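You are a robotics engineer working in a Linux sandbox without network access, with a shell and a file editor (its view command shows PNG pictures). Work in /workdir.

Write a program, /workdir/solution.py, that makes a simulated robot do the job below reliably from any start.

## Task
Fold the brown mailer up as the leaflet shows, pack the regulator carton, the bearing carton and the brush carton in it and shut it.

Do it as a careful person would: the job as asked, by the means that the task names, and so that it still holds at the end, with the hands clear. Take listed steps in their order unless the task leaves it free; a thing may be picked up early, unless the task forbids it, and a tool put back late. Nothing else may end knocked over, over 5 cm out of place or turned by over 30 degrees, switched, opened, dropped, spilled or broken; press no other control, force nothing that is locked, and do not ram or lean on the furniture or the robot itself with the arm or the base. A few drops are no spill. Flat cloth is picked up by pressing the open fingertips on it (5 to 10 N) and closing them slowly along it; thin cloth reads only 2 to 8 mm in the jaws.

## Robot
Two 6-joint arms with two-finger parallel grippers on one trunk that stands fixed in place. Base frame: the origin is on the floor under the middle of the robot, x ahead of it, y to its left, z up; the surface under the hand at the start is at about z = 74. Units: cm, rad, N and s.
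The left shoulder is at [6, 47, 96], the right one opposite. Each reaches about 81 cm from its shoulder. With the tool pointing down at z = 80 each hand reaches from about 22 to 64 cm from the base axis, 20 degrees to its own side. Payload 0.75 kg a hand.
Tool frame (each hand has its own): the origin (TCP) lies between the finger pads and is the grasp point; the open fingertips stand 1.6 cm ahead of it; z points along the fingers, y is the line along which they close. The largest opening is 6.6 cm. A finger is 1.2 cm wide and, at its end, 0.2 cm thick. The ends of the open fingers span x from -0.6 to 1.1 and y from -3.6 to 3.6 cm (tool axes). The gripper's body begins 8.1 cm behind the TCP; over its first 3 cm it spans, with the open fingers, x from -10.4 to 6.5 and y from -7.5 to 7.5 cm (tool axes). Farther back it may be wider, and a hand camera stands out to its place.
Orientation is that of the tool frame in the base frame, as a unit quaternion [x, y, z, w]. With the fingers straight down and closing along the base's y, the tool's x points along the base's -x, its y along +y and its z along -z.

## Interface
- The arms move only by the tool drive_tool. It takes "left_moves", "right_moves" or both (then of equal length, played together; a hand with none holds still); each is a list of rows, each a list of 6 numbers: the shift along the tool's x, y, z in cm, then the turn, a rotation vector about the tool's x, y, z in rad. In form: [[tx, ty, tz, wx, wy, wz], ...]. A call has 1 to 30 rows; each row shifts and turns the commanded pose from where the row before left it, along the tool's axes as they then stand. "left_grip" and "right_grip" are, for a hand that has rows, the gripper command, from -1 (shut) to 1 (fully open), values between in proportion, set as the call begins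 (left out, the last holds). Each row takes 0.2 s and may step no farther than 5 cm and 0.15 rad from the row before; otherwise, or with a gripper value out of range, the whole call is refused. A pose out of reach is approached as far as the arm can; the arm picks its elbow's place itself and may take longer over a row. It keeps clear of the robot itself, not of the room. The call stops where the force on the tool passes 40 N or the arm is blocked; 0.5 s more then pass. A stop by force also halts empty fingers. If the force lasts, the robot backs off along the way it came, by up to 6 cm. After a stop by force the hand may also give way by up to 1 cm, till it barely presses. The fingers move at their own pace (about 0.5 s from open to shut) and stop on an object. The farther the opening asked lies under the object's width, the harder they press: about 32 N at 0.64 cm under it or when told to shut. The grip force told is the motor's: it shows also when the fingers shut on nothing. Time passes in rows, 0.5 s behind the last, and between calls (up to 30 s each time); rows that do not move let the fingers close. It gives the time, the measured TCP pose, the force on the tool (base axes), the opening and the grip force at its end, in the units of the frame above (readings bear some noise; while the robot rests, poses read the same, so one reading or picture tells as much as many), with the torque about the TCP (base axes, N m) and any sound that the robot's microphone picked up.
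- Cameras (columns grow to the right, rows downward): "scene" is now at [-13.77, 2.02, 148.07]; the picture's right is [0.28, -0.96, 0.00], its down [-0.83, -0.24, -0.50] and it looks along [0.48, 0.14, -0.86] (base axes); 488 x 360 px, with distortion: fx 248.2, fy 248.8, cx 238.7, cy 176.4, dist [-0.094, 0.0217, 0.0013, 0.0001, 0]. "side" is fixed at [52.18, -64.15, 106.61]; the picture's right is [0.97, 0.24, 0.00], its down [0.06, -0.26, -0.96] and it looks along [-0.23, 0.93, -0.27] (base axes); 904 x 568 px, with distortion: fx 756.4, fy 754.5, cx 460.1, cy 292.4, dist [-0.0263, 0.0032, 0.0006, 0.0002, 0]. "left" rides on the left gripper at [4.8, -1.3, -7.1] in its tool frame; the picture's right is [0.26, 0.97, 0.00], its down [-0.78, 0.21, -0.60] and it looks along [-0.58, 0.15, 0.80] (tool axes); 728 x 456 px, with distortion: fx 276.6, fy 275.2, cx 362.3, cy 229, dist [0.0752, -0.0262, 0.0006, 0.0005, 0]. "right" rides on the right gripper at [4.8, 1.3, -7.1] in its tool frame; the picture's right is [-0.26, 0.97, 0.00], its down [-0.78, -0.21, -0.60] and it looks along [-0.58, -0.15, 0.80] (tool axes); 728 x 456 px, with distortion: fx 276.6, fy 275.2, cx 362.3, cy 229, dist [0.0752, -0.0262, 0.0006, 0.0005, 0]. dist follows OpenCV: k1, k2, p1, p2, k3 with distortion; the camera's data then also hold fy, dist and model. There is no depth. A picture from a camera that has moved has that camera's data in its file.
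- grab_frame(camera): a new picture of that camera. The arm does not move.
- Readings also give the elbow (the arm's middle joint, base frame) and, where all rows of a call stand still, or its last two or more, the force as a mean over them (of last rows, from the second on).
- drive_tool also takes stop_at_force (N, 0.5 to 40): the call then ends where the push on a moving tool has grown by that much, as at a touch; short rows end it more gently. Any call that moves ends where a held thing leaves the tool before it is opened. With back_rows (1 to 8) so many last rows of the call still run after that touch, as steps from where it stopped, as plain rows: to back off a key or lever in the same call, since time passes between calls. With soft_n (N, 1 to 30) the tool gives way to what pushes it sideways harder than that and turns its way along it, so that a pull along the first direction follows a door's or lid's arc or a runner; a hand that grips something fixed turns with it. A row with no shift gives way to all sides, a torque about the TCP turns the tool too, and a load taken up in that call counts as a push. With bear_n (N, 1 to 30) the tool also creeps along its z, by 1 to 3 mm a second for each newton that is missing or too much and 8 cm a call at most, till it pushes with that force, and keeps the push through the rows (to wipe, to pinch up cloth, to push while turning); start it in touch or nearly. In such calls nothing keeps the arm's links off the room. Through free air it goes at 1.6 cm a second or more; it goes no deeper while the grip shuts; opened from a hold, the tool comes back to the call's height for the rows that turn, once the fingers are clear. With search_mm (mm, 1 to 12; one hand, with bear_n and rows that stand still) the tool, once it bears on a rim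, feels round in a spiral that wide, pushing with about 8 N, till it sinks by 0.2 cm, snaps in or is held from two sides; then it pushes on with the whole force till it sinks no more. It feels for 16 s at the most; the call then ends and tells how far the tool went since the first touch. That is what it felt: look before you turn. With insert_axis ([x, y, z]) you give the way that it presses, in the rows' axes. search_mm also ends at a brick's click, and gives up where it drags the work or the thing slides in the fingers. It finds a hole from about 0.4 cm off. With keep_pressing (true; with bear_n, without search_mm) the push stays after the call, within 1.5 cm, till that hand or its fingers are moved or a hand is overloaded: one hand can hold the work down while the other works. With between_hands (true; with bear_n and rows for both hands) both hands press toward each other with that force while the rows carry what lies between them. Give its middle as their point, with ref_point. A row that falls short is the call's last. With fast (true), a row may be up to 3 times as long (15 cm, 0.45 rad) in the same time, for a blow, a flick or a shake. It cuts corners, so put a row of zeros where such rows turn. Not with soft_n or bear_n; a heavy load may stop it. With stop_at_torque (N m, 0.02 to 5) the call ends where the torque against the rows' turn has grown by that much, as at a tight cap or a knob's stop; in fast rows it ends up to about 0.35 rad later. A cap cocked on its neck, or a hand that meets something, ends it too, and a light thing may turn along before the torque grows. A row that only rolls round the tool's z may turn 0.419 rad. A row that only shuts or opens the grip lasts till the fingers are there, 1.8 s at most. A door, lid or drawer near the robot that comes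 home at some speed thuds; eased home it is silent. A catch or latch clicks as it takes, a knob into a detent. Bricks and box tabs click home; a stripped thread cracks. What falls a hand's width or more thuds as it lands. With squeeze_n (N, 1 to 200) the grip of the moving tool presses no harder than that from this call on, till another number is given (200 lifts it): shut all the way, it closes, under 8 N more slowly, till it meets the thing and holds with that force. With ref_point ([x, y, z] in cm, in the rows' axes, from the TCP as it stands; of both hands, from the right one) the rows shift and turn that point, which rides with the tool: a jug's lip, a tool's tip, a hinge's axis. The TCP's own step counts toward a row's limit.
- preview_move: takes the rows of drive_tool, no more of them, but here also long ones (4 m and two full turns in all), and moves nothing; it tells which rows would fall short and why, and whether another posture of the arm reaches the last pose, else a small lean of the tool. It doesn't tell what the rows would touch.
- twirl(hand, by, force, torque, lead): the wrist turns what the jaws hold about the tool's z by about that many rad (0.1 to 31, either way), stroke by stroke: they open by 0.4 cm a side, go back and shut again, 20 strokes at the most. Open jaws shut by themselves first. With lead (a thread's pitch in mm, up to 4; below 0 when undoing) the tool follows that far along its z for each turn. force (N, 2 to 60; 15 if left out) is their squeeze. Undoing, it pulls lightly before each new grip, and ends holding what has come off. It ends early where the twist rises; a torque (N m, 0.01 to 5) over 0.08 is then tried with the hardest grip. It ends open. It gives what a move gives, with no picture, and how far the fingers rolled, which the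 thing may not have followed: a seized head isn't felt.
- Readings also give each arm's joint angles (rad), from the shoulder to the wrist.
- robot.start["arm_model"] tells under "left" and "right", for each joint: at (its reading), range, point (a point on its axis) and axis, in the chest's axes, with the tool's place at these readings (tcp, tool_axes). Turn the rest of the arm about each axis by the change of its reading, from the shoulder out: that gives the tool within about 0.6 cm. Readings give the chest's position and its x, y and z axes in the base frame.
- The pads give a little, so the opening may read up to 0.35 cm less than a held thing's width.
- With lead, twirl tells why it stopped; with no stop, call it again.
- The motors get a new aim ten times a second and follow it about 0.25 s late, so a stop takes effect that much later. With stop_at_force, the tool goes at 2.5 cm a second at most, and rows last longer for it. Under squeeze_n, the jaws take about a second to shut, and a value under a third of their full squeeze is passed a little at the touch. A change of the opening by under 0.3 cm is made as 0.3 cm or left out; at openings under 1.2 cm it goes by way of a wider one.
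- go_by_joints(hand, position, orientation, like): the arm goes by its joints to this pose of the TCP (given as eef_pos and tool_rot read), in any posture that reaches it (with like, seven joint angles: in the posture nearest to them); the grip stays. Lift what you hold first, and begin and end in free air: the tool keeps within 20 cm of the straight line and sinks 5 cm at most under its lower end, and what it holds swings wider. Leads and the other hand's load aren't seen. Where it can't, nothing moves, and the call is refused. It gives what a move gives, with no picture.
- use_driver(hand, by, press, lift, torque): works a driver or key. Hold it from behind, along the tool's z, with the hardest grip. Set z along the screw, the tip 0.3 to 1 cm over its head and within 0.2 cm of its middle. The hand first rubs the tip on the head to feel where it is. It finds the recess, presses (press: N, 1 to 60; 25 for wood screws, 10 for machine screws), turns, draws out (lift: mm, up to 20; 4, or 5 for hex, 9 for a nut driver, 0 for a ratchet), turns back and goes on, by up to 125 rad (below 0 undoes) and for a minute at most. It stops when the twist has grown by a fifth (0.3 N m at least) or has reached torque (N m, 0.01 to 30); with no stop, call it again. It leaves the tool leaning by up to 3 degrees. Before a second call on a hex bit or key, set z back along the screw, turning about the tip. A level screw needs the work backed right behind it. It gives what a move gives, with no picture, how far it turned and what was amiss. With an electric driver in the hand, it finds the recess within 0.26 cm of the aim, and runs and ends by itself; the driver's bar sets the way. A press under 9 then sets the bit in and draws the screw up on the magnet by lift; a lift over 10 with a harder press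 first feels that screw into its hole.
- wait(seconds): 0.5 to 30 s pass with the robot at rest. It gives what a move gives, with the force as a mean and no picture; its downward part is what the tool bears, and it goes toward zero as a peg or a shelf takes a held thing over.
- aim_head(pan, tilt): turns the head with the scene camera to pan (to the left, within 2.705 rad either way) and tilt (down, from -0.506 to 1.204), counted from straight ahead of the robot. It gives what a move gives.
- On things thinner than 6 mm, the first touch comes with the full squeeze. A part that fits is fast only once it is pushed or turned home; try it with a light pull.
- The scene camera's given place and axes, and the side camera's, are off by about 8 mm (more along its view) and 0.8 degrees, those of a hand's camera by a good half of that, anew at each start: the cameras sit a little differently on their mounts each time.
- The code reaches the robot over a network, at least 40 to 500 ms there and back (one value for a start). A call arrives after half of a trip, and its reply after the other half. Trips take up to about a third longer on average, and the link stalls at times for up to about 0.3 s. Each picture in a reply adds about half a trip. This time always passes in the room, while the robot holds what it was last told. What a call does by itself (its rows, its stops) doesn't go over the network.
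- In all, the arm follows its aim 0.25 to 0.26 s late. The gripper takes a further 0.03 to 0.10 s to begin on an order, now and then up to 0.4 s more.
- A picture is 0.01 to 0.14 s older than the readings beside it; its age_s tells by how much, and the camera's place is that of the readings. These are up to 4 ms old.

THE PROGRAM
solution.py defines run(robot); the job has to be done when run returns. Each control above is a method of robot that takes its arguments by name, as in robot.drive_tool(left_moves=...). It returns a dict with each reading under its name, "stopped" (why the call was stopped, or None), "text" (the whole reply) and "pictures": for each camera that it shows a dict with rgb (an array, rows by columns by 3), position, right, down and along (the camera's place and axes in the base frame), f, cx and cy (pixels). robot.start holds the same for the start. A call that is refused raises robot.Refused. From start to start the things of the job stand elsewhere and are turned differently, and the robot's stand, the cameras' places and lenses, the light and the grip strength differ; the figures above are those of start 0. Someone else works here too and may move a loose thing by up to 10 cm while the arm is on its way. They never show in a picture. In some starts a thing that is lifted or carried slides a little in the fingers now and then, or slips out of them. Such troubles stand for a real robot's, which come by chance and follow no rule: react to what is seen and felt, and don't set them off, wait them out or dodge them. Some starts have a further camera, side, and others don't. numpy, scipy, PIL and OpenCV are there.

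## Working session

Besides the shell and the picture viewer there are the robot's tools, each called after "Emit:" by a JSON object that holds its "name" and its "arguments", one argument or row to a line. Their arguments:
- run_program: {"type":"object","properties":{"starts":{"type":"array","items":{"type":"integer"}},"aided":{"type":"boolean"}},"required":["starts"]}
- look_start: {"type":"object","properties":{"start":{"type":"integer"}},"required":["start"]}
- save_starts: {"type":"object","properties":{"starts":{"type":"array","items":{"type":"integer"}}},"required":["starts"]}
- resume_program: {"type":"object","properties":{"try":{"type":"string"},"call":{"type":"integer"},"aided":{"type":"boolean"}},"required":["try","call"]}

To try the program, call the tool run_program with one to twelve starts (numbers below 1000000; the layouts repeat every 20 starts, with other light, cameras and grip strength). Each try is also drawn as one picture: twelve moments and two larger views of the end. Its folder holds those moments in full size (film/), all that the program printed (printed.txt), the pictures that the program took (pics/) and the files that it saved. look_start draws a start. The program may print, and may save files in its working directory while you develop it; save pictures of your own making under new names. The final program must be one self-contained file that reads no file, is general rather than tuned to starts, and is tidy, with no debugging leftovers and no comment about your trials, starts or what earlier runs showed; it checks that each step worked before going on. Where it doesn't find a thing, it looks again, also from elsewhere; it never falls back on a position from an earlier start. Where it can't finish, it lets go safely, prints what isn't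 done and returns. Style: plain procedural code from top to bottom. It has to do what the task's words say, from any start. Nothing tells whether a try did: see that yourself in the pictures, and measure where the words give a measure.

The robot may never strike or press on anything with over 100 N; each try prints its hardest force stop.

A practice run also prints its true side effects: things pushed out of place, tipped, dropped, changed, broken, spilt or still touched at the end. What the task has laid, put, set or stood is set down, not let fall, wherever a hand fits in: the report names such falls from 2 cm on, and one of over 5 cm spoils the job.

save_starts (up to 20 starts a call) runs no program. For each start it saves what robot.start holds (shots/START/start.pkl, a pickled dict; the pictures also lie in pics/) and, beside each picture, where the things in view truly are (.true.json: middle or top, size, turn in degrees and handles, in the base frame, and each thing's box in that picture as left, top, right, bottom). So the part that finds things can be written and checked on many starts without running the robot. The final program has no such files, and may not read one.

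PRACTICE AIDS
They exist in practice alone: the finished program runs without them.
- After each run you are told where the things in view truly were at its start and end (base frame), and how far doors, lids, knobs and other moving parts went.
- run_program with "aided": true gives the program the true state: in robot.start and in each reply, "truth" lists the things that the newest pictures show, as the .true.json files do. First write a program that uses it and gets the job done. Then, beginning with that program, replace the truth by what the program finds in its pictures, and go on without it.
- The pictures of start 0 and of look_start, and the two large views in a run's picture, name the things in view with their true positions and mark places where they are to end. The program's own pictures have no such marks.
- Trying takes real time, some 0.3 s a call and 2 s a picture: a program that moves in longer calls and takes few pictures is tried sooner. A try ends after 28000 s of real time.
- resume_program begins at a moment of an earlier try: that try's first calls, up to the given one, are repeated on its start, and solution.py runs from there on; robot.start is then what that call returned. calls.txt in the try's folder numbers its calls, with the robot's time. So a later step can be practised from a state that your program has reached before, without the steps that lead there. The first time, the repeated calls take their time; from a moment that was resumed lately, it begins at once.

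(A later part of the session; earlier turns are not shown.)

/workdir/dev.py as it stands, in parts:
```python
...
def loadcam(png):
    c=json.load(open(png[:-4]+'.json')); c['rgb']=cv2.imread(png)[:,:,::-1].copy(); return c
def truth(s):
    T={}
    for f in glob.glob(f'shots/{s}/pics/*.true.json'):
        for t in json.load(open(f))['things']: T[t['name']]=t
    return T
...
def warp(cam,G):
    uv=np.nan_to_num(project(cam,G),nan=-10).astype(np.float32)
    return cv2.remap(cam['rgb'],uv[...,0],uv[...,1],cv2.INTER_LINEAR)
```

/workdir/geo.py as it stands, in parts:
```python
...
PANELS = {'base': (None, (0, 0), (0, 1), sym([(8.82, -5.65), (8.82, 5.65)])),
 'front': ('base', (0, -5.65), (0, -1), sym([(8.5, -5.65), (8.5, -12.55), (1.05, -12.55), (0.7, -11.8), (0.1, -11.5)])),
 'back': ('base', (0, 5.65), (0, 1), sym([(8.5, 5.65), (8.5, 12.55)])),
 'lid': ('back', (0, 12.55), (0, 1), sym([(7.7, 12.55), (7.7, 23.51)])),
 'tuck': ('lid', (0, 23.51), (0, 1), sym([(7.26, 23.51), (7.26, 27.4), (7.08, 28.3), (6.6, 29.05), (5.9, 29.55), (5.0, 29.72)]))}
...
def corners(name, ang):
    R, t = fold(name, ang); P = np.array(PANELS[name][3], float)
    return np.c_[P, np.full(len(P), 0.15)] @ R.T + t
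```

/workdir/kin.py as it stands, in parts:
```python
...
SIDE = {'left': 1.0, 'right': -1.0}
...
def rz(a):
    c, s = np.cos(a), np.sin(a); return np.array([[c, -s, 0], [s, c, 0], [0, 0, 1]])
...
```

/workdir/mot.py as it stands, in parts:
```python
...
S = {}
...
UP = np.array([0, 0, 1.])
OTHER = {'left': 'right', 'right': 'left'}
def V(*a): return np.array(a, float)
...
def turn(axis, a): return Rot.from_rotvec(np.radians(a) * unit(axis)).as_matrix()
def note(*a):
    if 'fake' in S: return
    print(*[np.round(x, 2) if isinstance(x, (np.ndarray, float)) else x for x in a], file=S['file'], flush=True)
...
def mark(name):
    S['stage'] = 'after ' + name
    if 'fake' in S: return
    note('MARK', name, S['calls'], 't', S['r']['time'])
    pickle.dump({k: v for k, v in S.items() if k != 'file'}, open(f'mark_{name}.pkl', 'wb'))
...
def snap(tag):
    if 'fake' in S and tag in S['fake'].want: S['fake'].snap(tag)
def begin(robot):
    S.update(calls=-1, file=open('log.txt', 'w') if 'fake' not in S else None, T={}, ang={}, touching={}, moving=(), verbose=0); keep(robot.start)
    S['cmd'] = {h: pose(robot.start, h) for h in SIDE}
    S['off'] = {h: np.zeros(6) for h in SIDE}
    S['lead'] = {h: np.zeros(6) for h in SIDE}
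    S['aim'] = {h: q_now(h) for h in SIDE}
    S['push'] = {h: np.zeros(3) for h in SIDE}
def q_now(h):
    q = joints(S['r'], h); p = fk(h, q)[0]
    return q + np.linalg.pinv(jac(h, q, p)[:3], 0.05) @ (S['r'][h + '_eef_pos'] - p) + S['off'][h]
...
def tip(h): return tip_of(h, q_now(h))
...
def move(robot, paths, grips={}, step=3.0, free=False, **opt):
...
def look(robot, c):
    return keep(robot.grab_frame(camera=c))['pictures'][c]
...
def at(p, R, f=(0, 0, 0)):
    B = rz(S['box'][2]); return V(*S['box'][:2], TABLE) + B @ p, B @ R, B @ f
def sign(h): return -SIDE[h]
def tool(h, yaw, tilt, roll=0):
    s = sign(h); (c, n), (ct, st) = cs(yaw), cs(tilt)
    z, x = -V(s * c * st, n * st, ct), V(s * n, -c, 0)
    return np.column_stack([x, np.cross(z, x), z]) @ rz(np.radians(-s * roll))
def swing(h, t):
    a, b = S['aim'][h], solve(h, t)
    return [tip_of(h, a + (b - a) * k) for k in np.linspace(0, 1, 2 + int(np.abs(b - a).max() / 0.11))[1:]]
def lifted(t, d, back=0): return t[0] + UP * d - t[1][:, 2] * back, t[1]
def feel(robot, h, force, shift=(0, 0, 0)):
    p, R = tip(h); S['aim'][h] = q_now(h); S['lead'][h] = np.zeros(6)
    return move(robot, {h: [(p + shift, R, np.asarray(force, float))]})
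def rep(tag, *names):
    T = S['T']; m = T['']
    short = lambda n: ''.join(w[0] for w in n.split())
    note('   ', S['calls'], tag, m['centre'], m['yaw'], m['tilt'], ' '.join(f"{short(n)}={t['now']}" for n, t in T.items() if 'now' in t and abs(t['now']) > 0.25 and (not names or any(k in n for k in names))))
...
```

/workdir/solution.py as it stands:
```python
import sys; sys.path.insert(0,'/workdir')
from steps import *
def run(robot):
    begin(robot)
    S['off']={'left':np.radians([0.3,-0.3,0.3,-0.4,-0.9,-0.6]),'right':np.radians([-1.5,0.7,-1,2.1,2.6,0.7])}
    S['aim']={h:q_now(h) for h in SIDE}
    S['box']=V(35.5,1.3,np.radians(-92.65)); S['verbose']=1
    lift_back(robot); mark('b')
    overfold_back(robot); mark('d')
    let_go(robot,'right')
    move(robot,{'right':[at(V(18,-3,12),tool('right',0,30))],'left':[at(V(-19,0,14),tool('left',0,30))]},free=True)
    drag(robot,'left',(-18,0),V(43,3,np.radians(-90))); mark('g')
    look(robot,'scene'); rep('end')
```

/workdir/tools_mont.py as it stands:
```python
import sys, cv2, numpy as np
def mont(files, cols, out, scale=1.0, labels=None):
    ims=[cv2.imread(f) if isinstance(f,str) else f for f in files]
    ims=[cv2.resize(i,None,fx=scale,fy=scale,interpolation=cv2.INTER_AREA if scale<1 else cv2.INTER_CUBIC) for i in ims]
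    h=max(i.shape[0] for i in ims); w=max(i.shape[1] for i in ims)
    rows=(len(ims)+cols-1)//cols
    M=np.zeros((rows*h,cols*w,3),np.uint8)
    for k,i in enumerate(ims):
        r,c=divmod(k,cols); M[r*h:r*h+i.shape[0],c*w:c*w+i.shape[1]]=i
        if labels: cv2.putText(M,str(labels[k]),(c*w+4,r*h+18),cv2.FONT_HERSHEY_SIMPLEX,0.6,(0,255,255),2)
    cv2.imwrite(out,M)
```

View /workdir/start0/pics/000_scene.png

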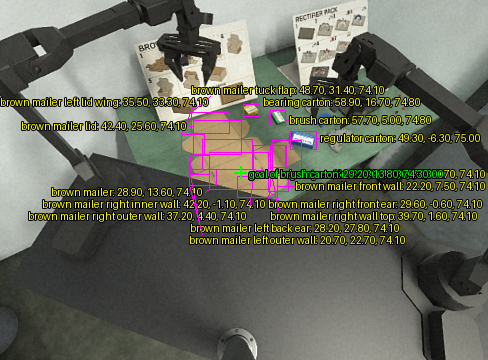

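View /workdir/start0/pics/000_side.png

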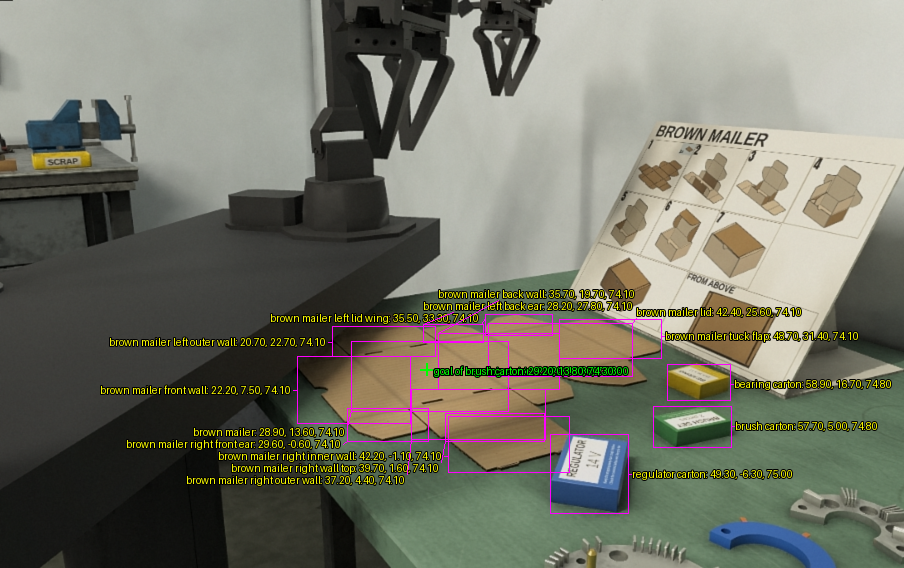

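```bash
cd /workdir && ls runs shots/10 shots/10/pics runs/011* runs/013* && cat shots/10/pics/000_scene.true.json | head -c 6000; cat runs/013*/log.txt | head -60; cat dev.py show.py
```

```text
runs:
002_start10
003_start10
003_start15
004_start0
004_start15
005_start10
006_start10
007_start10
008_start10
009_start10
010_start10
011_start10
012_start10
013_start10

runs/011_start10:
calls.txt
film
film.png
log.txt
mark_a.pkl
mark_b.pkl
pics
printed.txt
solution.py

runs/013_start10:
calls.txt
film
film.png
log.txt
mark_b.pkl
mark_d.pkl
mark_g.pkl
pics
printed.txt
solution.py

shots/10:
pics
start.pkl

shots/10/pics:
000_left.json
000_left.png
000_left.true.json
000_right.json
000_right.png
000_right.true.json
000_scene.json
000_scene.png
000_scene.true.json
000_side.json
000_side.png
000_side.true.json
{"time_s": 0.0, "things": [{"name": "brown mailer", "centre": [35.5, 1.3, 74.1], "size": [17.6, 11.3, 0.3], "yaw": -93.0, "tilt": 0, "foot_top_z": [74.0, 74.3], "box": [183, 229, 236, 263]}, {"name": "regulator carton", "centre": [36.8, -30.8, 75.0], "size": [8.5, 5.2, 2.0], "yaw": 1.0, "tilt": 0, "foot_top_z": [74.0, 76.0], "box": [284, 217, 306, 240]}, {"name": "brown mailer inside", "top": [35.9, 1.3, 74.3], "size": [13.2, 8.6], "yaw": -93.0}, {"name": "bearing carton", "centre": [62.8, -21.8, 74.8], "size": [4.6, 4.6, 1.7], "yaw": 87.0, "tilt": 0, "foot_top_z": [74.0, 75.7], "box": [250, 177, 262, 188]}, {"name": "brush carton", "centre": [48.1, -28.0, 74.8], "size": [6.2, 3.6, 1.6], "yaw": 67.0, "tilt": 0, "foot_top_z": [74.0, 75.6], "box": [270, 200, 287, 212]}, {"name": "brown mailer front wall", "centre": [26.4, 1.7, 74.1], "moves": "turns", "axis": [0.04, 1.0, 0.0], "pivot": [29.8, 1.6, 74.1], "now": -0.0, "shut_open": [90.0, 0.0], "box": [183, 257, 238, 283]},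 {"name": "brown mailer back wall", "centre": [44.6, 0.9, 74.1], "moves": "turns", "axis": [-0.04, -1.0, 0.0], "pivot": [41.1, 1.1, 74.1], "now": -0.0, "shut_open": [90.0, 0.0], "box": [185, 214, 231, 234]}, {"name": "brown mailer right outer wall", "centre": [34.9, -10.9, 74.1], "moves": "turns", "axis": [-1.0, 0.04, 0.0], "pivot": [35.1, -7.5, 74.1], "now": -0.0, "shut_open": [90.0, 0.0], "box": [232, 227, 256, 257]}, {"name": "brown mailer left outer wall", "centre": [36.0, 13.6, 74.1], "moves": "turns", "axis": [1.0, -0.04, 0.0], "pivot": [35.9, 10.2, 74.1], "now": -0.0, "shut_open": [90.0, 0.0], "box": [162, 234, 185, 266]}, {"name": "large heat sink", "centre": [39.2, -43.3, 75.4], "size": [13.0, 8.9, 2.8], "yaw": -84.0, "tilt": 0, "foot_top_z": [74.0, 76.8], "box": [308, 208, 342, 232]}, {"name": "brown mailer right front ear", "centre": [26.0, -9.3, 74.1], "handles": [[26.3, -11.2, 74.1]], "moves": "turns", "axis": [-1.0, 0.04, 0.0], "pivot": [25.9, -6.7, 74.1], "now": -0.0, "shut_open": [90.0, 0.0], "box": [235, 256, 252, 276]}, {"name": "brown mailer right back ear", "centre": [43.9, -10.1, 74.1], "handles": [[43.5, -12.0, 74.1]], "moves": "turns", "axis": [-1.0, 0.04, 0.0], "pivot": [44.3, -7.5, 74.1], "now": 0.0, "shut_open": [90.0, 0.0], "box": [229, 215, 244, 229]}, {"name": "brown mailer left front ear", "centre": [27.0, 12.7, 74.1], "handles": [[27.5, 14.7, 74.1]], "moves": "turns", "axis": [1.0, -0.04, 0.0], "pivot": [26.7, 10.2, 74.1], "now": -0.0, "shut_open": [90.0, 0.0], "box": [167, 263, 184, 283]}, {"name": "lead frame", "centre": [49.9, -44.6, 74.4], "size": [8.9, 6.4, 0.8], "yaw": -98.0, "tilt": 0, "foot_top_z": [74.0, 74.8], "box": [305, 192, 327, 205]}, {"name": "brown mailer left back ear", "centre": [44.9, 11.9, 74.1], "handles": [[44.6, 13.9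, 74.1]], "moves": "turns", "axis": [1.0, -0.04, 0.0], "pivot": [45.0, 9.4, 74.1], "now": 0.0, "shut_open": [90.0, 0.0], "box": [171, 220, 186, 235]}, {"name": "brown mailer right wall top", "centre": [34.8, -14.7, 74.1], "moves": "turns", "axis": [-1.0, 0.04, 0.0], "pivot": [34.8, -14.4, 74.1], "now": 0.0, "shut_open": [90.0, 0.0], "box": [251, 228, 257, 254]}]}1 l aim [-16.  17.  10.] err [-0.23 -0.17 -0.88] F [ 2.  7. -2.] w 6.6
2 r aim [ 5.  1. 10.] err [ 0.39  0.03 -0.37] F [-2.  0.  1.] w 6.6
3 r aim [4.  1.5 1.2] err [-0.12  0.09  0.05] F [ 2. -1.  2.] w 0.0
4 r aim [4.  1.5 0.5] err [-0.09  0.02 -0.46] F [ 1. -1.  6.] w 0.0
5 r aim [3.91 1.52 0.04] err [ 0.01 -0.04 -0.08] F [-0.  0. 22.] w 0.0
7 l aim [-12.89  19.1    1.83] err [0.32 0.1  0.18] F [-2. -5.  2.] w 3.3
8 l aim [-12.89  19.1    0.92] err [0.23 0.04 0.17] F [-2. -5.  5.] w 3.29
9 l aim [-12.66  19.14   1.09] err [-0.06 -0.04 -0.02] F [ 0. -1.  2.] w 3.25
10 l aim [-12.32  19.1    1.07] err [ 0.7  -0.28  0.44] F [-3. -5.  1.] w 3.3
11 l aim [-11.61  18.82   1.51] err [ 2.83 -1.75  0.23] F [-1. -2.  0.] w 3.3
12 l aim [-11.61  18.82   2.41] err [ 2.76 -1.8   0.08] F [ 3.  5. -3.] w 3.3
    12 flick [35.5, 1.3, 74.1] -93.0 0 
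13 l aim [-12.72  19.1    1.07] err [-0.18 -0.07  0.2 ] F [-0. -1.  2.] w 3.3
    13 set [35.5, 1.3, 74.1] -93.0 0 
14 l aim [-12.5   19.03   1.27] err [ 0.36 -0.49  0.03] F [-2. -2.  0.] w 3.31
15 l aim [-12.14  18.54   1.3 ] err [ 1.22 -0.66  0.21] F [ 0.  3. -1.] w 3.3
16 l aim [-11.64  16.84   6.64] err [ 0.72 -0.52 -0.25] F [ 3.  6. -3.] w 3.3
    16 25 [35.5, 1.3, 74.1] -93.0 0 
17 l aim [-11.64   9.63  12.46] err [ 0.53 -0.41 -0.05] F [ 3.  5. -1.] w 3.3
    17 77 [35.5, 1.3, 74.1] -93.0 0 
19 l aim [-16.64   9.63  12.46] err [-0.16 -0.18 -0.1 ] F [ 1.  4. -2.] w 3.3
    19 free [35.5, 1.3, 74.1] -93.0 0 
MARK b 19 t 25.3
20 r aim [3.92 1.47 2.96] err [ 0.34 -0.08 -0.36] F [-4.  1. -3.] w 0.0
21 r aim [17.5  0.   4. ] err [-7.61  1.16 -0.83] F [-3.  3. -3.] w 0.0 right hand out of reach, approached as far as the arm can: row 6 (row 6: the arm can't take that pose from thi
22 r aim [17.5 -0.   1.2] err [-0.28 -0.01  0.78] F [ 2. -2.  2.] w 0.0
23 r aim [17.5  0.   0.5] err [ 0.16 -0.   -0.38] F [-0. -2.  4.] w 0.0
24 r aim [17.66 -0.    0.12] err [-0.15  0.1   0.  ] F [-5.  4. 18.] w 0.0
25 l aim [-12.    18.68   3.83] err [0.63 0.15 0.48] F [-1. -4.  2.] w 0.0
26 l aim [-11.5    4.29  13.62] err [-0.24 -0.03  0.04] F [ 1.  4. -2.] w 0.0
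    26 100 [35.5, 1.3, 74.2] -93.0 0 rwt=-0.4 riw=0.5
27 l aim [-11.5   -4.05   9.59] err [-0.22  0.13  0.21] F [-0.  2.  2.] w 0.0
    27 140 [35.5, 1.3, 74.2] -93.0 0 rwt=-0.4 riw=0.5
29 l aim [-19.    11.21  12.49] err [-0.41 -0.15 -0.17] F [ 2.  4. -2.] w 0.0
    29 free [35.5, 1.3, 74.2] -93.0 0 rwt=-0.5 riw=0.5
MARK d 29 t 43.4
30 r aim [17.51  0.09  3.11] err [-0.05 -0.11 -0.24] F [-2.  2. -3.] w 0.0
31 r aim [18. -3. 12.] err [ 0.28 -0.11 -0.04] F [-2.  3. -2.] w 0.0
31 l aim [-19.   0.  14.] err [0.32 0.11 0.25] F [ 1.  3. -1.] w 0.0
32 l aim [-18.   -0.    1.2] err [-0.44  0.02  0.14] F [ 0. -1.  2.] w 6.58
33 l aim [-18.    0.    0.4] err [-0.31 -0.05  0.03] F [-5. -4. 12.] w 6.5
34 l aim [-18.31  -0.05   0.43] err [-0.01  0.01 -0.01] F [-3. -4. 10.] w 6.53
35 l aim [-16.63  -5.33   0.42] err [ 0.2  -1.09  0.01] F [-10. -15.  21.] w 6.43
    35 drag [35.5, 1.3, 74.2] -93.0 0 rwt=-0.5 lwt=0.9 liw=-0.4 riw=0.5
36 l aim [-16.97  -4.     0.42] err [ 0.96 -1.32 -0.02] F [ -6. -12.  15.] w 6.54
    36 drag [36.0, 1.0, 74.2] -93.0 0 rwt=-0.5 lwt=0.5 liw=-0.5 riw=0.5
37 l aim [-17.32  -2.67   0.42] err [ 1.46 -1.5   0.  ] F [ -2. -12.  12.] w 6.58
    37 drag [36.9, 0.8, 74.1] -94.0 0 rwt=-0.5 riw=0.5
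38 l aim [-17.66  -1.33   0.42] err [ 1.26 -1.24  0.  ] F [ 1. -7. 10.] w 6.55
    38 drag [37.3, 1.0, 74.2] -94.0 0 rwt=-0.5 riw=0.5
39 l aim [-18.     0.     0.42] err [ 1.45 -1.46 -0.01] F [ -1. -11.  12.] w 6.57
    39 drag [37.5, 1.0, 74.2] -94.0 0 rwt=-0.5 riw=0.5
40 l aim [-16.55  -1.46   4.4 ] err [ 0.15 -0.05 -0.22] F [ 0.  0. -3.] w 6.58
MARK g 40 t 55.3
    41 end [37.5, 1.0, 74.2] -94.0 0 rwt=-0.5 riw=0.5
import json,glob,pickle,numpy as np,cv2
from tools_mont import mont
def project(cam,P):
    P=np.asarray(P,float)-np.asarray(cam['position'])
    x=P@np.asarray(cam['right']); y=P@np.asarray(cam['down']); z=P@np.asarray(cam['along'])
    z=np.where(z>1e-3,z,np.nan)
    x=x/z;y=y/z;r2=x*x+y*y
    k1,k2,p1,p2,k3=cam['dist']
    r2=np.where(r2<2.9,r2,np.nan)
    g=1+k1*r2+k2*r2*r2+k3*r2**3
    xd=x*g+2*p1*x*y+p2*(r2+2*x*x); yd=y*g+p1*(r2+2*y*y)+2*p2*x*y
    return np.stack([cam['f']*xd+cam['cx'],cam['fy']*yd+cam['cy']],-1)
def loadcam(png):
    c=json.load(open(png[:-4]+'.json')); c['rgb']=cv2.imread(png)[:,:,::-1].copy(); return c
def truth(s):
    T={}
    for f in glob.glob(f'shots/{s}/pics/*.true.json'):
        for t in json.load(open(f))['things']: T[t['name']]=t
    return T
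def start(s): return pickle.load(open(f'shots/{s}/start.pkl','rb'))
def warp(cam,G):
    uv=np.nan_to_num(project(cam,G),nan=-10).astype(np.float32)
    return cv2.remap(cam['rgb'],uv[...,0],uv[...,1],cv2.INTER_LINEAR)
import sys,glob,os,cv2
from tools_mont import mont
# usage: show.py [run-glob] cam cols scale [x0 y0 x1 y1] ; newest run by default
a=sys.argv[1:]
d=sorted(glob.glob('runs/'+(a[0] if a[0]!='-' else '')+'*'))[-1]
fs=[f for f in sorted(glob.glob(d+'/pics/*.png')) if any(f.endswith('_'+c+'.png') for c in a[1].split(',')) and not os.path.basename(f).startswith('000')]
sel=os.environ.get('SEL')
if sel: fs=eval('fs['+sel+']') if ':' in sel else [f for f in fs if int(os.path.basename(f).split('_')[0]) in eval('['+sel+']')]
ims=[cv2.imread(f) for f in fs]
if len(a)>4: x0,y0,x1,y1=map(int,a[4:8]); ims=[i[y0:y1,x0:x1] for i in ims]
mont(ims,int(a[2]),'tmp/a.png',scale=float(a[3]),labels=[os.path.basename(f)[:-4] for f in fs]); print(d,len(fs))
```

```bash
cd /workdir && cat runs/011*/solution.py; cat runs/011*/log.txt | cut -c1-170; cat mot0.py; python - <<'E'
from dev import truth
for n,t in truth(10).items():
    if 'handles' in t: print(n,t['handles'],t['centre'])
E
```

```text
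import sys; sys.path.insert(0,'/workdir')
from mot import *
def run(robot):
    begin(robot)
    S['off']={'left':np.radians([0.3,-0.3,0.3,-0.4,-0.9,-0.6]),'right':np.radians([-1.5,0.7,-1,2.1,2.6,0.7])}
    B=rz(np.radians(-92.65)); C=V(35.5,1.3,74.0)
    W=lambda p,z,y,f=(0,0,0):(C+B@V(*p),B@frame(z,y),B@V(*f))
    D=frame((0,0,-1),(0,1,0))
    move(robot,{'left':[(V(35,12,92),D)],'right':[(V(35,-25,90),D)]},{'left':-1,'right':0},free=True)
    w=S['r']['right_grip_width']
    hold=lambda z,u=0,v=0:W((-3+u,v,z),(0.6,0,-1),(-1,0,0))
    def push(u,z,f=(0,0,0),t=30):
        t=np.radians(t); p,R,f=W((u,0,z),(-np.sin(t),0,-np.cos(t)),(-np.cos(t),0,np.sin(t)),f); return p+R[:,1]*w/2,R,f
    for z in (4,1.2):
        move(robot,{'left':[hold(z)],'right':[push(23.9,z-0.4)]},free=True)
    touch(robot,'left')
    z0=touch(robot,'right')[2]-push(23.9,0)[0][2]
    press(robot,'left',25)
    look(robot,'scene')
    def T(n): return S['T'][n]
    def rep(tag): note('   ',tag,T('')['centre'],[T('right '+n)['now'] for n in ('outer wall','wall top','inner wall')],S['r']['right_contact_force'])
    F=8
    for k in range(4):
        move(robot,{'right':[push(23.8,z0,(0,0,-2)),push(23.2,z0,(0,0,-2)),push(23.2,z0,(-F,0,-2))]},step=0.4); rep('in')
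        move(robot,{'right':[push(23.2,z0+0.7,(-F,0,2))]},step=0.35); rep('up')
        if T('right outer wall')['now']>2.2: break
        move(robot,{'right':[push(23.8,z0+0.7)]},step=0.6); rep('off')
    def arc(a,r=14.4,F=F,t=40): return push(8.82+r*np.cos(np.radians(a)),z0+r*np.sin(np.radians(a)),(-F*np.cos(np.radians(a)),0,-F*np.sin(np.radians(a))),t)
    mark('a'); S['verbose']=0
    for a in (10,20,30):
        move(robot,{'right':[arc(a,13.4,0)]},step=1); rep(a)
    spy(robot,'30',('side',))
    for top in (45,70,95,120):
        for a in (top-10,top):
            move(robot,{'right':[arc(a,12.5,0,max(-10,min(40,110-a)))]},step=1); rep(a)
        move(robot,{'right':[arc(a,12.5,0,max(-10,min(40,110-a))) for a in (top-10,top-20,top-30,top-40,max(5,top-55))]},step=1); rep('back')
        keep(robot.wait(seconds=5)); rep('waited')
        look(robot,'side')
    mark('b')
1 left aim [35. 12. 92.] err [ 0.1   0.09 -0.29] F [3.7, -4.1, -0.1] w 0.0
1 right aim [ 35. -25.  90.] err [ 0.16 -0.11 -0.19] F [0.2, 0.8, 1.8] w 3.3
2 left aim [35.64  4.3  78.  ] err [-0.07 -0.22  0.27] F [0.0, 0.0, 1.3] w 0.0
2 right aim [ 34.46 -21.15  78.42] err [ 0.05 -0.03  0.1 ] F [0.2, 0.4, 1.4] w 3.3
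3 left aim [35.64  4.3  75.2 ] err [ 0.13 -0.16  0.3 ] F [-0.7, 0.9, 1.4] w 0.0
3 right aim [ 34.46 -21.15  75.62] err [0.15 0.01 0.12] F [0.8, 0.4, 2.5] w 3.3
4 left aim [35.64  4.3  73.7 ] err [ 0.18 -0.26  0.8 ] F [0.1, -1.1, 3.6] w 0.0 stopped in row 9 (left hand): the force on the tool changed by as much as was asked; the c
  touch True [35.82  4.03 74.5 ]
5 right aim [ 34.46 -21.15  74.12] err [0.34 0.32 0.71] F [-0.9, 0.8, 2.0] w 3.27 stopped in row 10 (right hand): the force on the tool changed by as much as was asked; t
  touch True [ 34.8  -20.83  74.84]
6 left aim [35.82  4.03 74.51] err [ 0.01  0.01 -0.04] F [-0.1, -0.3, 21.8] w 0.0
8 right aim [ 34.49 -20.45  74.84] err [0.4  0.42 0.01] F [-8.0, -14.6, 11.9] w 3.44
    in [35.5, 1.3, 74.1] [0.0, -0.0, -0.0] [-8.0, -14.6, 11.9]
9 right aim [ 34.49 -20.45  75.54] err [ 0.4   0.44 -0.17] F [1.2, -7.1, -4.0] w 3.46
    up [35.5, 1.4, 74.1] [1.4, 0.5, 0.3] [1.2, -7.1, -4.0]
10 right aim [ 34.47 -21.05  75.54] err [-0.04  0.45 -0.26] F [2.7, 2.1, -2.9] w 3.3
    off [35.5, 1.4, 74.1] [0.5, 0.9, 0.7] [2.7, 2.1, -2.9]
11 right aim [ 34.49 -20.45  74.84] err [0.16 0.53 0.01] F [-3.5, -9.1, 6.0] w 3.38
    in [35.5, 1.4, 74.1] [0.6, 0.9, 0.7] [-3.5, -9.1, 6.0]
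12 right aim [ 34.49 -20.45  75.54] err [ 0.12  0.62 -0.06] F [1.3, -4.9, -4.0] w 3.39
    up [35.5, 1.4, 74.1] [2.1, 2.6, 2.3] [1.3, -4.9, -4.0]
13 right aim [ 34.47 -21.05  75.54] err [-0.16  0.29 -0.2 ] F [2.9, 1.9, -4.0] w 3.3
    off [35.5, 1.4, 74.1] [0.4, 1.1, 1.2] [2.9, 1.9, -4.0]
14 right aim [ 34.49 -20.45  74.84] err [-0.05 -0.35 -0.03] F [-1.7, 0.0, 4.5] w 3.25 stopped in row 5 (right hand): the force on the tool passed its limit at 40 N (the r
    in [35.5, 1.4, 74.1] [0.4, 1.1, 1.2] [-1.7, 0.0, 4.5]
15 right aim [ 34.49 -20.45  75.54] err [-0.28  0.44 -0.05] F [-1.6, -3.6, -2.8] w 3.36
    up [35.5, 1.4, 74.1] [1.6, 1.2, 1.2] [-1.6, -3.6, -2.8]
16 right aim [ 34.47 -21.05  75.54] err [-0.19 -0.02 -0.14] F [2.6, 1.3, -3.3] w 3.3
    off [35.5, 1.4, 74.1] [0.4, 1.2, 1.2] [2.6, 1.3, -3.3]
17 right aim [ 34.49 -20.45  74.84] err [-0.33  0.57 -0.02] F [-4.4, -6.1, 5.7] w 3.33
    in [35.5, 1.4, 74.1] [0.5, 1.2, 1.2] [-4.4, -6.1, 5.7]
18 right aim [ 34.49 -20.45  75.54] err [-0.36  0.69  0.09] F [0.9, -1.5, -3.3] w 3.34
    up [35.5, 1.5, 74.1] [3.1, 1.8, 1.5] [0.9, -1.5, -3.3]
MARK a 18 t 23.9
    10 [35.5, 1.5, 74.2] [7.1, 3.9, 3.5] [3.0, -0.2, -1.9]
    20 [35.5, 1.6, 74.2] [12.9, 6.9, 6.2] [0.7, -0.6, -3.3]
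    30 [35.6, 1.6, 74.2] [20.5, 8.6, 7.7] [-1.0, -1.4, -4.8]
  ANG 30#22 [35.6, 1.6, 74.2] -92.0 0 {'riw': 8, 'rwt': 9, 'low': 0, 'bw': 0, 'fw': 0, 'row': 20, 'lbe': 0, 'lfe': 0, 'lwt': 0, 'rfe': 0, 'rbe': 0}
    35 [35.6, 1.6, 74.2] [24.4, 9.3, 8.4] [-0.6, -1.0, -1.5]
    45 [35.6, 1.6, 74.2] [33.3, 9.0, 8.2] [0.7, 0.0, -4.4]
    back [35.6, 1.6, 74.2] [12.3, 1.3, 1.3] [-0.2, -1.0, 1.5]
    waited [35.6, 1.6, 74.1] [12.3, 1.2, 1.3] [-0.4, -0.3, 1.9]
    60 [35.6, 1.6, 74.2] [51.7, 5.5, 4.8] [0.5, -0.6, -4.6]
    70 [35.6, 1.6, 74.2] [61.8, 5.5, 4.7] [-3.2, -3.7, -0.1]
    back [35.6, 1.8, 74.1] [24.2, 0.9, 1.0] [-0.7, -0.3, 1.2]
    waited [35.6, 1.8, 74.1] [23.4, 0.8, 0.9] [-0.4, -0.7, 1.3]
    85 [35.6, 1.8, 74.2] [77.2, 4.3, 3.6] [-2.6, -4.7, 0.2]
    95 [35.6, 1.8, 74.1] [87.8, 4.5, 3.8] [-3.5, -3.3, -0.4]
    back [35.6, 1.8, 74.2] [40.1, 1.3, 1.4] [1.2, 0.0, 2.1]
    waited [35.6, 1.8, 74.1] [40.1, 1.3, 1.4] [-0.1, 0.8, 1.6]
    110 [35.6, 1.8, 74.2] [103.7, 3.6, 3.0] [-2.8, -5.8, -0.5]
    120 [35.7, 1.9, 74.1] [112.6, 3.7, 3.1] [-5.1, -11.6, 5.3]
    back [35.7, 1.9, 74.1] [58.2, 1.5, 1.5] [3.3, 2.7, -1.7]
    waited [35.7, 1.9, 74.1] [58.3, 1.5, 1.5] [2.3, 1.9, -1.9]
MARK b 42 t 80.4
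import numpy as np, pickle
from kin import *
S = {}
def unit(v):
    v = np.asarray(v, float); return v / np.linalg.norm(v)
def frame(z, y):
    z = unit(z); y = np.asarray(y, float); y = unit(y - z * (y @ z))
    return np.column_stack([np.cross(y, z), y, z])
def begin(robot):
    S['r'] = robot.start; S['cmd'] = {h: pose(robot.start, h) for h in SIDE}; S['log'] = []
def between(a, b, t):
    w = Rot.from_matrix(a[1].T @ b[1]).as_rotvec()
    return a[0] + (b[0] - a[0]) * t, a[1] @ Rot.from_rotvec(w * t).as_matrix()
def steps(a, b, step, turn=0.13):
    return int(max(1, np.ceil(np.linalg.norm(b[0]-a[0]) / step), np.ceil(Rot.from_matrix(a[1].T @ b[1]).magnitude() / turn)))
def drive(robot, paths, grips={}, step=3.0, **opt):
    dense = {h: [S['cmd'][h]] for h in paths}
    for k in range(max(len(v) for v in paths.values())):
        ends = {h: (dense[h][-1], v[min(k, len(v)-1)]) for h, v in paths.items()}
        n = max(steps(a, b, step) for a, b in ends.values())
        for h, (a, b) in ends.items():
            dense[h] += [between(a, b, (i+1)/n) for i in range(n)]
    total = len(dense[h]) - 1
    for i0 in range(0, total, 30):
        args = dict(opt)
        for h, v in dense.items():
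            seg = v[i0:i0+31]
            args[h+'_moves'] = [[round(float(x), 5) for x in (*(a[1].T @ (b[0]-a[0])), *Rot.from_matrix(a[1].T @ b[1]).as_rotvec())] for a, b in zip(seg, seg[1:])]
            S['cmd'][h] = seg[-1]
            if h in grips: args[h+'_grip'] = grips[h]
        r = S['r'] = robot.drive_tool(**args)
        S['log'].append((dict(S['cmd']), {k: v for k, v in r.items() if k != 'pictures'}))
        if r['stopped'] or 'short' in r['text']:
            print('STOP', r['stopped'], [l for l in r['text'].split('\n') if 'short' in l or 'stop' in l])
    return r
def look(robot, c):
    r = robot.grab_frame(camera=c)
    S['log'].append(('pic', c, r['pictures'][c], r.get('truth')))
    return r['pictures'][c]
brown mailer right front ear [[26.3, -11.2, 74.1]] [26.0, -9.3, 74.1]
brown mailer right back ear [[43.5, -12.0, 74.1]] [43.9, -10.1, 74.1]
brown mailer left front ear [[27.5, 14.7, 74.1]] [27.0, 12.7, 74.1]
brown mailer left back ear [[44.6, 13.9, 74.1]] [44.9, 11.9, 74.1]
```

```bash
cd /workdir && cat > tmp/top.py <<'E'
import sys; sys.path.insert(0,'/workdir')
from dev import *
from geo import *
from kin import rz
ims=[]
k=3.6
for s in range(20):
    cam=loadcam(f'shots/{s}/pics/000_scene.png'); T=truth(s)
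    xs=np.arange(80,5,-1/k); ys=np.arange(55,-40,-1/k)
    G=np.stack([*np.meshgrid(xs,ys,indexing='ij'),np.full((len(xs),len(ys)),74.)],-1)
    im=warp(cam,G)[:,:,::-1].copy()
    im=np.clip(im*1.3,0,255).astype(np.uint8)
    px=lambda P:np.c_[(55-P[:,1])*k,(80-P[:,0])*k].round().astype(np.int32)
    m=T['brown mailer']; B=rz(np.radians(m['yaw']))
    for n in PANELS: cv2.polylines(im,[px(corners(n,{})@B.T+m['centre'])],True,(0,255,255))
    for n,t in T.items():
        if 'mailer' in n or 'centre' not in t or 'size' not in t: continue
        a,b=t['size'][:2]; P=np.array([[a,b,0],[a,-b,0],[-a,-b,0],[-a,b,0]])/2
        cv2.polylines(im,[px(P@rz(np.radians(t['yaw'])).T+t['centre'])],True,(0,0,255) if 'carton' in n else (255,0,255))
    cv2.line(im,(0,int((80-17.7)*k)),(999,int((80-17.7)*k)),(255,255,255))
    for x in range(20,80,10):
        for y in range(-30,55,10): cv2.circle(im,(int((55-y)*k),int((80-x)*k)),2 if y==0 else 1,(255,255,255),-1)
    cv2.putText(im,str(s),(5,20),0,0.7,(0,0,255),2); ims.append(im)
cv2.imwrite('tmp/a.png',np.vstack([np.hstack(ims[i:i+5]) for i in range(0,20,5)]))
E
python tmp/top.py
```

```text
(no output)
```

View /workdir/tmp/a.png

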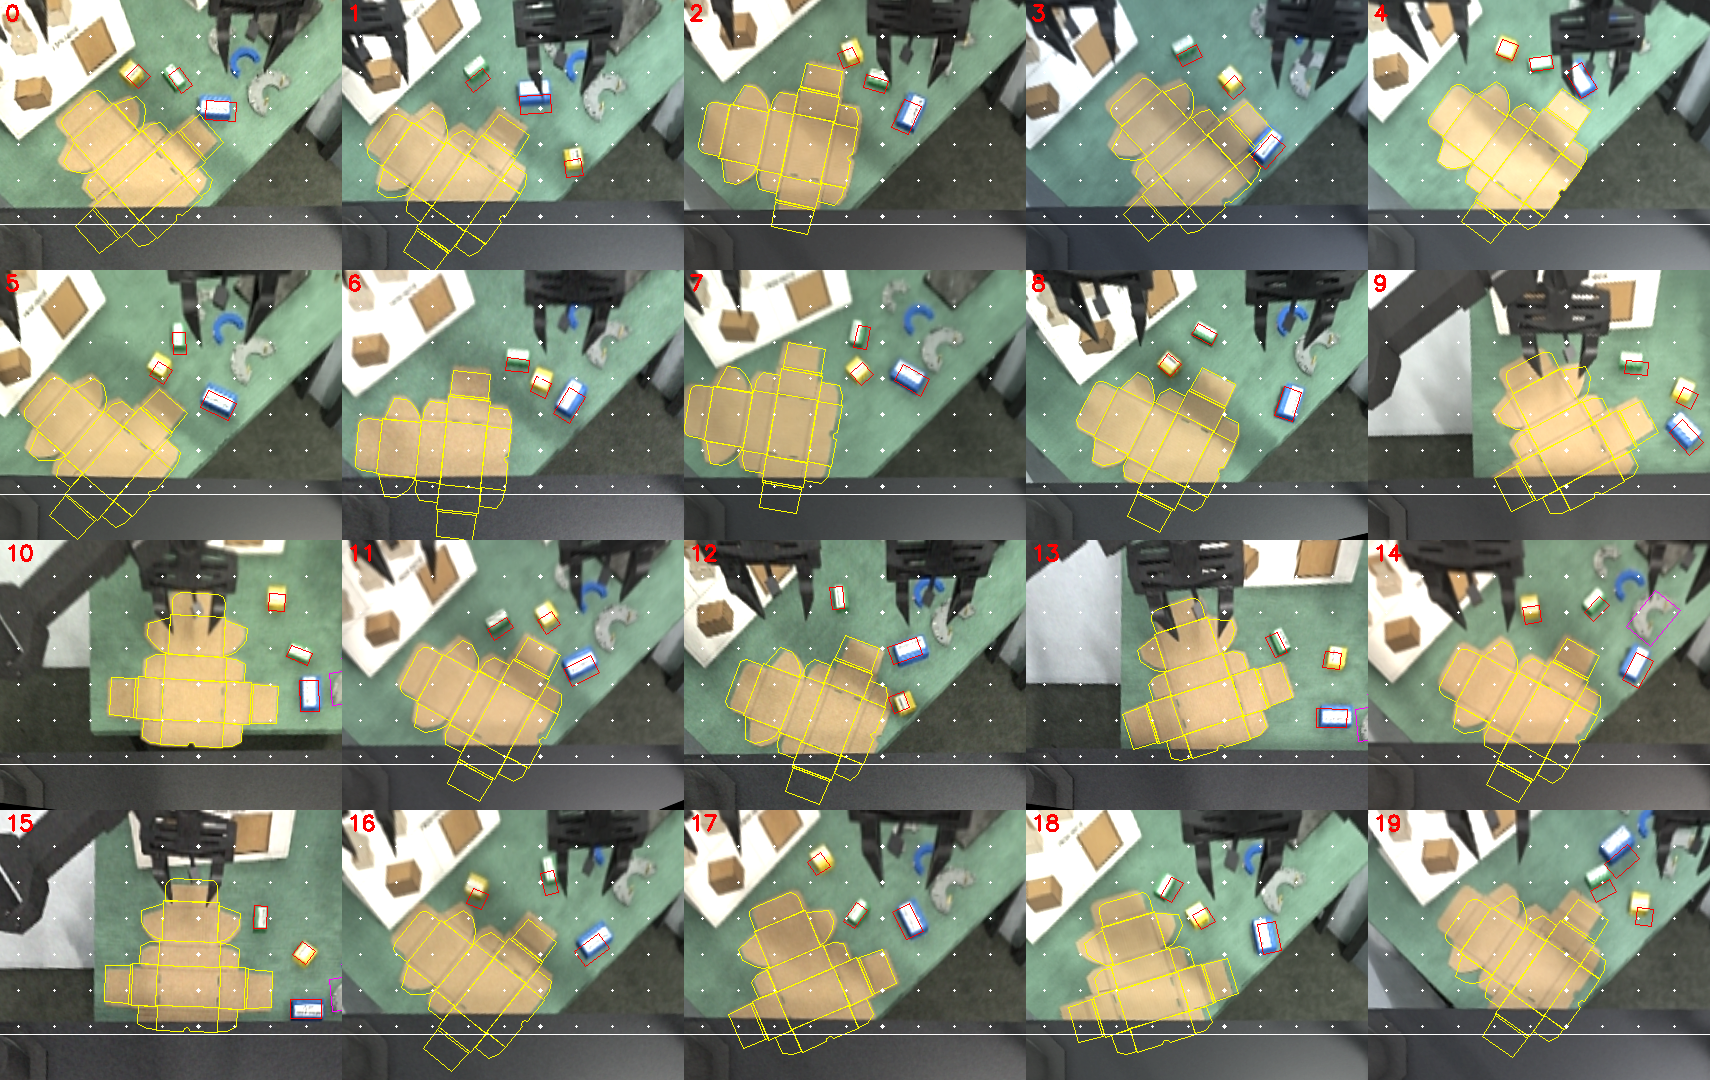

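```bash
cd /workdir && cp steps.py tmp/steps_old.py && cat > steps.py <<'E'
from mot import *
from geo import *
U_, V_ = V(1, 0, 0), V(0, 1, 0)
def goto(robot, h, t, grip=None):
    move(robot, {h: swing(h, t)}, {} if grip is None else {h: grip}, step=4.5, free=True)
def hold(robot, h, u, v, R, force=24):
    S['touching'][h] = ('base',)
    move(robot, {h: [at(V(u, v, 3), R), at(V(u, v, 1.2), R)]}, {h: -1}, free=True)
    move(robot, {h: [at(V(u, v, 0.5), R, (0, 0, -8))]}, step=0.4)
    feel(robot, h, -UP * force)
def let_go(robot, h, up=3):
    move(robot, {h: [tip(h), lifted(tip(h), up)]}, free=True); S['touching'][h] = ()
def on_finger(h, point, R, depth, opening, f=(0, 0, 0)):
    return at(point + R[:, 2] * depth + R[:, 1] * sign(h) * -opening / 2, R, f)
def swung(point, hinge, axis, a): return hinge + turn(axis, a) @ (point - hinge)
def find_edge(robot, h, edge, out, R, opening):
    B = rz(S['box'][2])
    spot = lambda z, f=(0, 0, 0): on_finger(h, edge + 0.9 * out + z * UP, R, 0, opening, f)
    move(robot, {h: [spot(3), spot(1.0)]}, {h: opening / 3.3 - 1}, free=True)
    move(robot, {h: [spot(0.1, -3 * UP)]}, step=0.45)
    feel(robot, h, -5 * UP)
    for k in range(6):
        before = tip(h)[0]
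        feel(robot, h, B @ (-5 * out - 4 * UP), B @ (-0.3 * out))
        if (before - tip(h)[0]) @ B @ out < 0.1: break
    return (tip(h)[0] - on_finger(h, edge + 0.15 * UP, R, 0, opening)[0]) @ B
def lift_back(robot, h='left', yaw=-12):
    g = OTHER[h]; w = 4.4
    goto(robot, h, at(V(-12, 23, 10), tool(h, yaw, 48)))
    goto(robot, g, at(V(5, 1, 10), tool(g, -70, 30)))
    hold(robot, g, 4, 1.5, tool(g, -70, 30))
    look(robot, 'scene'); S['moving'] = ('back', 'lid', 'wingL', 'tuck', 'wingR', 'backearL', 'backearR')
    edge, out, hinge = V(-7.26, 25.3, 0), -U_, V(0, 5.65, 0.15)
    err = find_edge(robot, h, edge, out, tool(h, yaw, 48), w); note('edge off', err); snap('b0')
    def way(a, depth, f, tilt=48, follow=0, yaw=yaw, w=w):
        return on_finger(h, swung(edge + 0.15 * UP, hinge, U_, a) + err, turn(U_, a * follow) @ tool(h, yaw, tilt), depth, w, f)
    move(robot, {h: [way(0, 0, -7 * out - 2 * UP), way(2.5, 0, -7 * out + UP)]}, step=0.3); rep('2.5')
    move(robot, {h: [way(6, 1.0, -3 * out)]}, step=0.5); rep('6')
    move(robot, {h: [way(15, 1.8, 0 * out, 60, 0.5), way(25, 2, 0 * out, 75, 0.8), way(35, 2, 0 * out, 90, 1, 0)]}, step=1.5); rep('35')
    a0 = 35 + np.degrees(w / 2 / 19.65); S['ang'].update(back=a0); snap('b1')
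    grip = lambda a: way(a, 2, 0 * out, 90, 1, 0, 0)
    move(robot, {h: [grip(a0)] * 5}, {h: -1}); rep('pinch'); look(robot, 'side')
    move(robot, {h: [grip(a) for a in (50, 60, 70, 80)]}, step=2); rep('80'); S['ang'].update(back=80)
    let_go(robot, g)
    R = tool(g, 0, 45)
    goto(robot, g, at(V(8, -2, 8), tool(g, -35, 45))); goto(robot, g, at(V(14.5, 0, 6), R))
    hold(robot, g, 14, 0, R); mark('up')
    move(robot, {h: [grip(a) for a in (90, 100, 110, 120, 130)]}, step=2); rep('130')
    move(robot, {h: [grip(a) for a in (137, 144)]}, step=2); rep('144'); S['ang'].update(back=144); snap('b2'); look(robot, 'side')
    move(robot, {h: [grip(a) for a in (130, 120, 110, 100, 90, 82)]}, step=2); rep('82'); S['ang'].update(back=82)
    move(robot, {h: [grip(82)] * 3 + [lifted(grip(82), 0, 10)]}, {h: 0.5}, free=True); rep('free')
    S['moving'] = ()
E
cat > solution.py <<'E'
import sys; sys.path.insert(0,'/workdir')
from steps import *
def run(robot):
    begin(robot)
    S['off']={'left':np.radians([0.3,-0.3,0.3,-0.4,-0.9,-0.6]),'right':np.radians([-1.5,0.7,-1,2.1,2.6,0.7])}
    S['aim']={h:q_now(h) for h in SIDE}
    S['box']=V(35.5,1.3,np.radians(-92.65)); S['verbose']=1
    lift_back(robot); look(robot,'side'); mark('b')
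E
python dry.py 10 b0 b1 b2
```

```text
   call 7 None {'l:table': -1.8}
   call 8 None {'l:table': -2.7}
   call 9 None {'l:table': -2.7}
   call 10 None {'l:table': -2.7}
   call 11 None {'l:table': -2.7}
time 17 calls 11Traceback (most recent call last):
  File "/workdir/dry.py", line 87, in <module>
    try: solution.run(r)
         ~~~~~~~~~~~~^^^
  File "/workdir/solution.py", line 8, in run
    lift_back(robot); look(robot,'side'); mark('b')
    ~~~~~~~~~^^^^^^^
  File "/workdir/steps.py", line 34, in lift_back
    err = find_edge(robot, h, edge, out, tool(h, yaw, 48), w); note('edge off', err); snap('b0')
  File "/workdir/steps.py", line 24, in find_edge
    feel(robot, h, B @ (-5 * out - 4 * UP), B @ (-0.3 * out))
    ~~~~^^^^^^^^^^^^^^^^^^^^^^^^^^^^^^^^^^^^^^^^^^^^^^^^^^^^^
  File "/workdir/mot.py", line 108, in feel
    return move(robot, {h: [(p + shift, R, np.asarray(force, float))]})
  File "/workdir/mot.py", line 66, in move
    q2 = solve(h, t, q); lead = np.clip(lead + 4 * (q2 - q), -SLACK, SLACK); q = q2
  File "/workdir/mot.py", line 53, in solve
    if q is None or (q - S['off'][h] < Q_LOW).any() or (q - S['off'][h] > Q_HIGH).any(): raise ValueError(f'{h} cannot reach {t[0].round(1)} {t[1][:,2].round(2)} {q}')
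                                                                                         ^^^^^^^^^^^^^^^^^^^^^^^^^^^^^^^^^^^^^^^^^^^^^^^^^^^^^^^^^^^^^^^^^^^^^^^^^^^^^^
ValueError: left cannot reach [60.9  8.8 72.5] [ 0.12 -0.73 -0.67] [ 0.40406608  1.21794851  0.83228557  0.99206053  0.84605428 -0.03179241]
```

View /workdir/tmp/d.png

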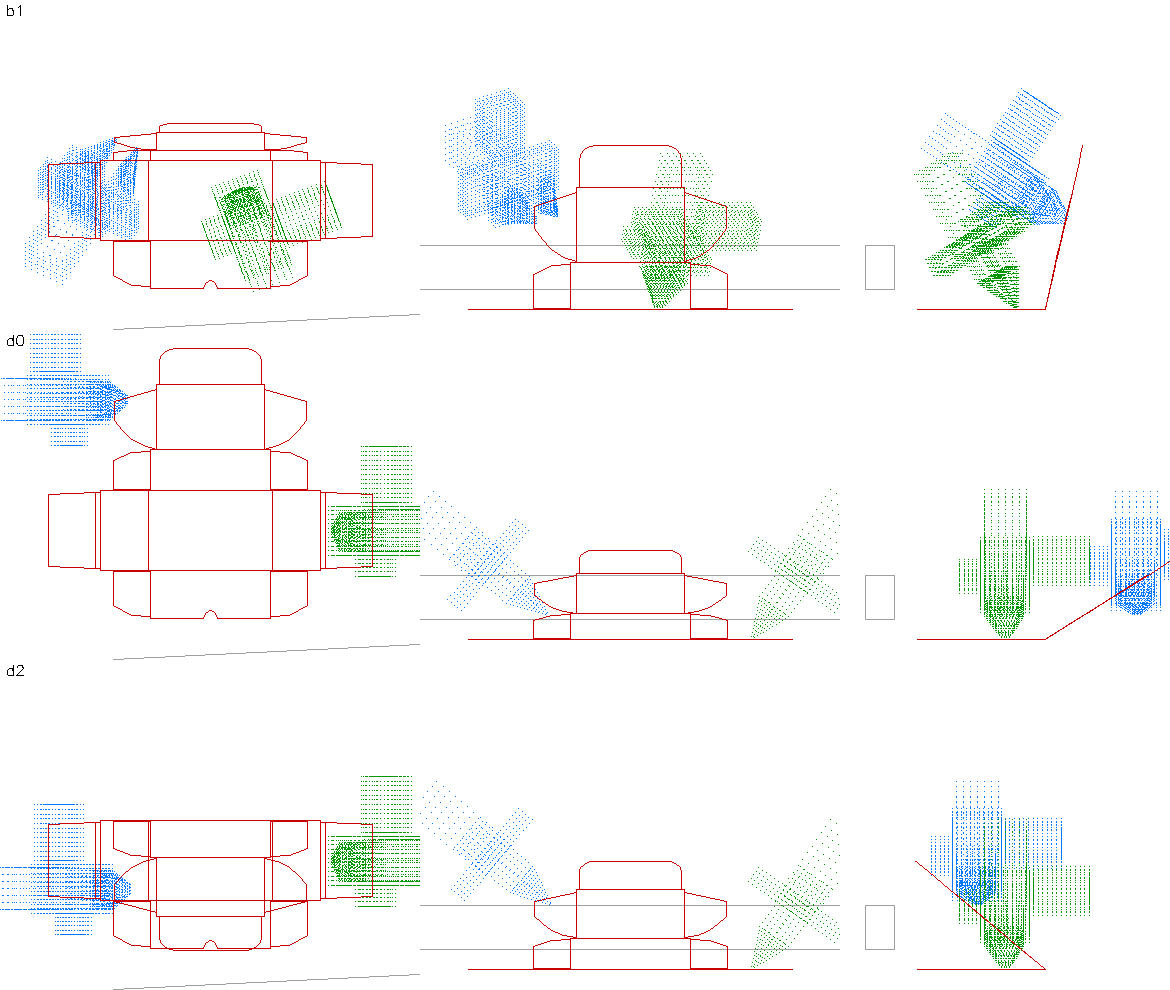

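```bash
cd /workdir && sed -i 's/R\[:, 1\] \* sign(h) \* -opening/R[:, 1] * sign(h) * opening/' steps.py && sed -i 's/for k in range(6):/for k in range(6 if "fake" not in S else 1):/' steps.py && python dry.py 10 b0 b1 b2
```

```text
   call 8 None {'l:table': 0.6}
   call 9 None {'l:table': 0.6}
   call 10 None {'l:table': 0.6}
   call 11 None {'l:table': 0.6}
   call 20 None {'r:q5': 0.9}
   call 21 None {'r:q5': 1.0}
   call 24 None {'r:table': 0.7}
   call 25 None {'r:table': -0.0}
   call 26 None {'r:table': -0.0}
time 68 calls 26Traceback (most recent call last):
  File "/workdir/dry.py", line 87, in <module>
    try: solution.run(r)
         ~~~~~~~~~~~~^^^
  File "/workdir/solution.py", line 8, in run
    lift_back(robot); look(robot,'side'); mark('b')
    ~~~~~~~~~^^^^^^^
  File "/workdir/steps.py", line 48, in lift_back
    move(robot, {h: [grip(a) for a in (90, 100, 110, 120, 130)]}, step=2); rep('130')
    ~~~~^^^^^^^^^^^^^^^^^^^^^^^^^^^^^^^^^^^^^^^^^^^^^^^^^^^^^^^^^^^^^^^^^
  File "/workdir/mot.py", line 66, in move
    q2 = solve(h, t, q); lead = np.clip(lead + 4 * (q2 - q), -SLACK, SLACK); q = q2
  File "/workdir/mot.py", line 53, in solve
    if q is None or (q - S['off'][h] < Q_LOW).any() or (q - S['off'][h] > Q_HIGH).any(): raise ValueError(f'{h} cannot reach {t[0].round(1)} {t[1][:,2].round(2)} {q}')
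                                                                                         ^^^^^^^^^^^^^^^^^^^^^^^^^^^^^^^^^^^^^^^^^^^^^^^^^^^^^^^^^^^^^^^^^^^^^^^^^^^^^^
ValueError: left cannot reach [33.2  7.3 91.8] [-0.05 -1.    0.  ] [0.57341638 0.53166671 2.15704574 2.05301378 1.34884999 3.10335425]
```

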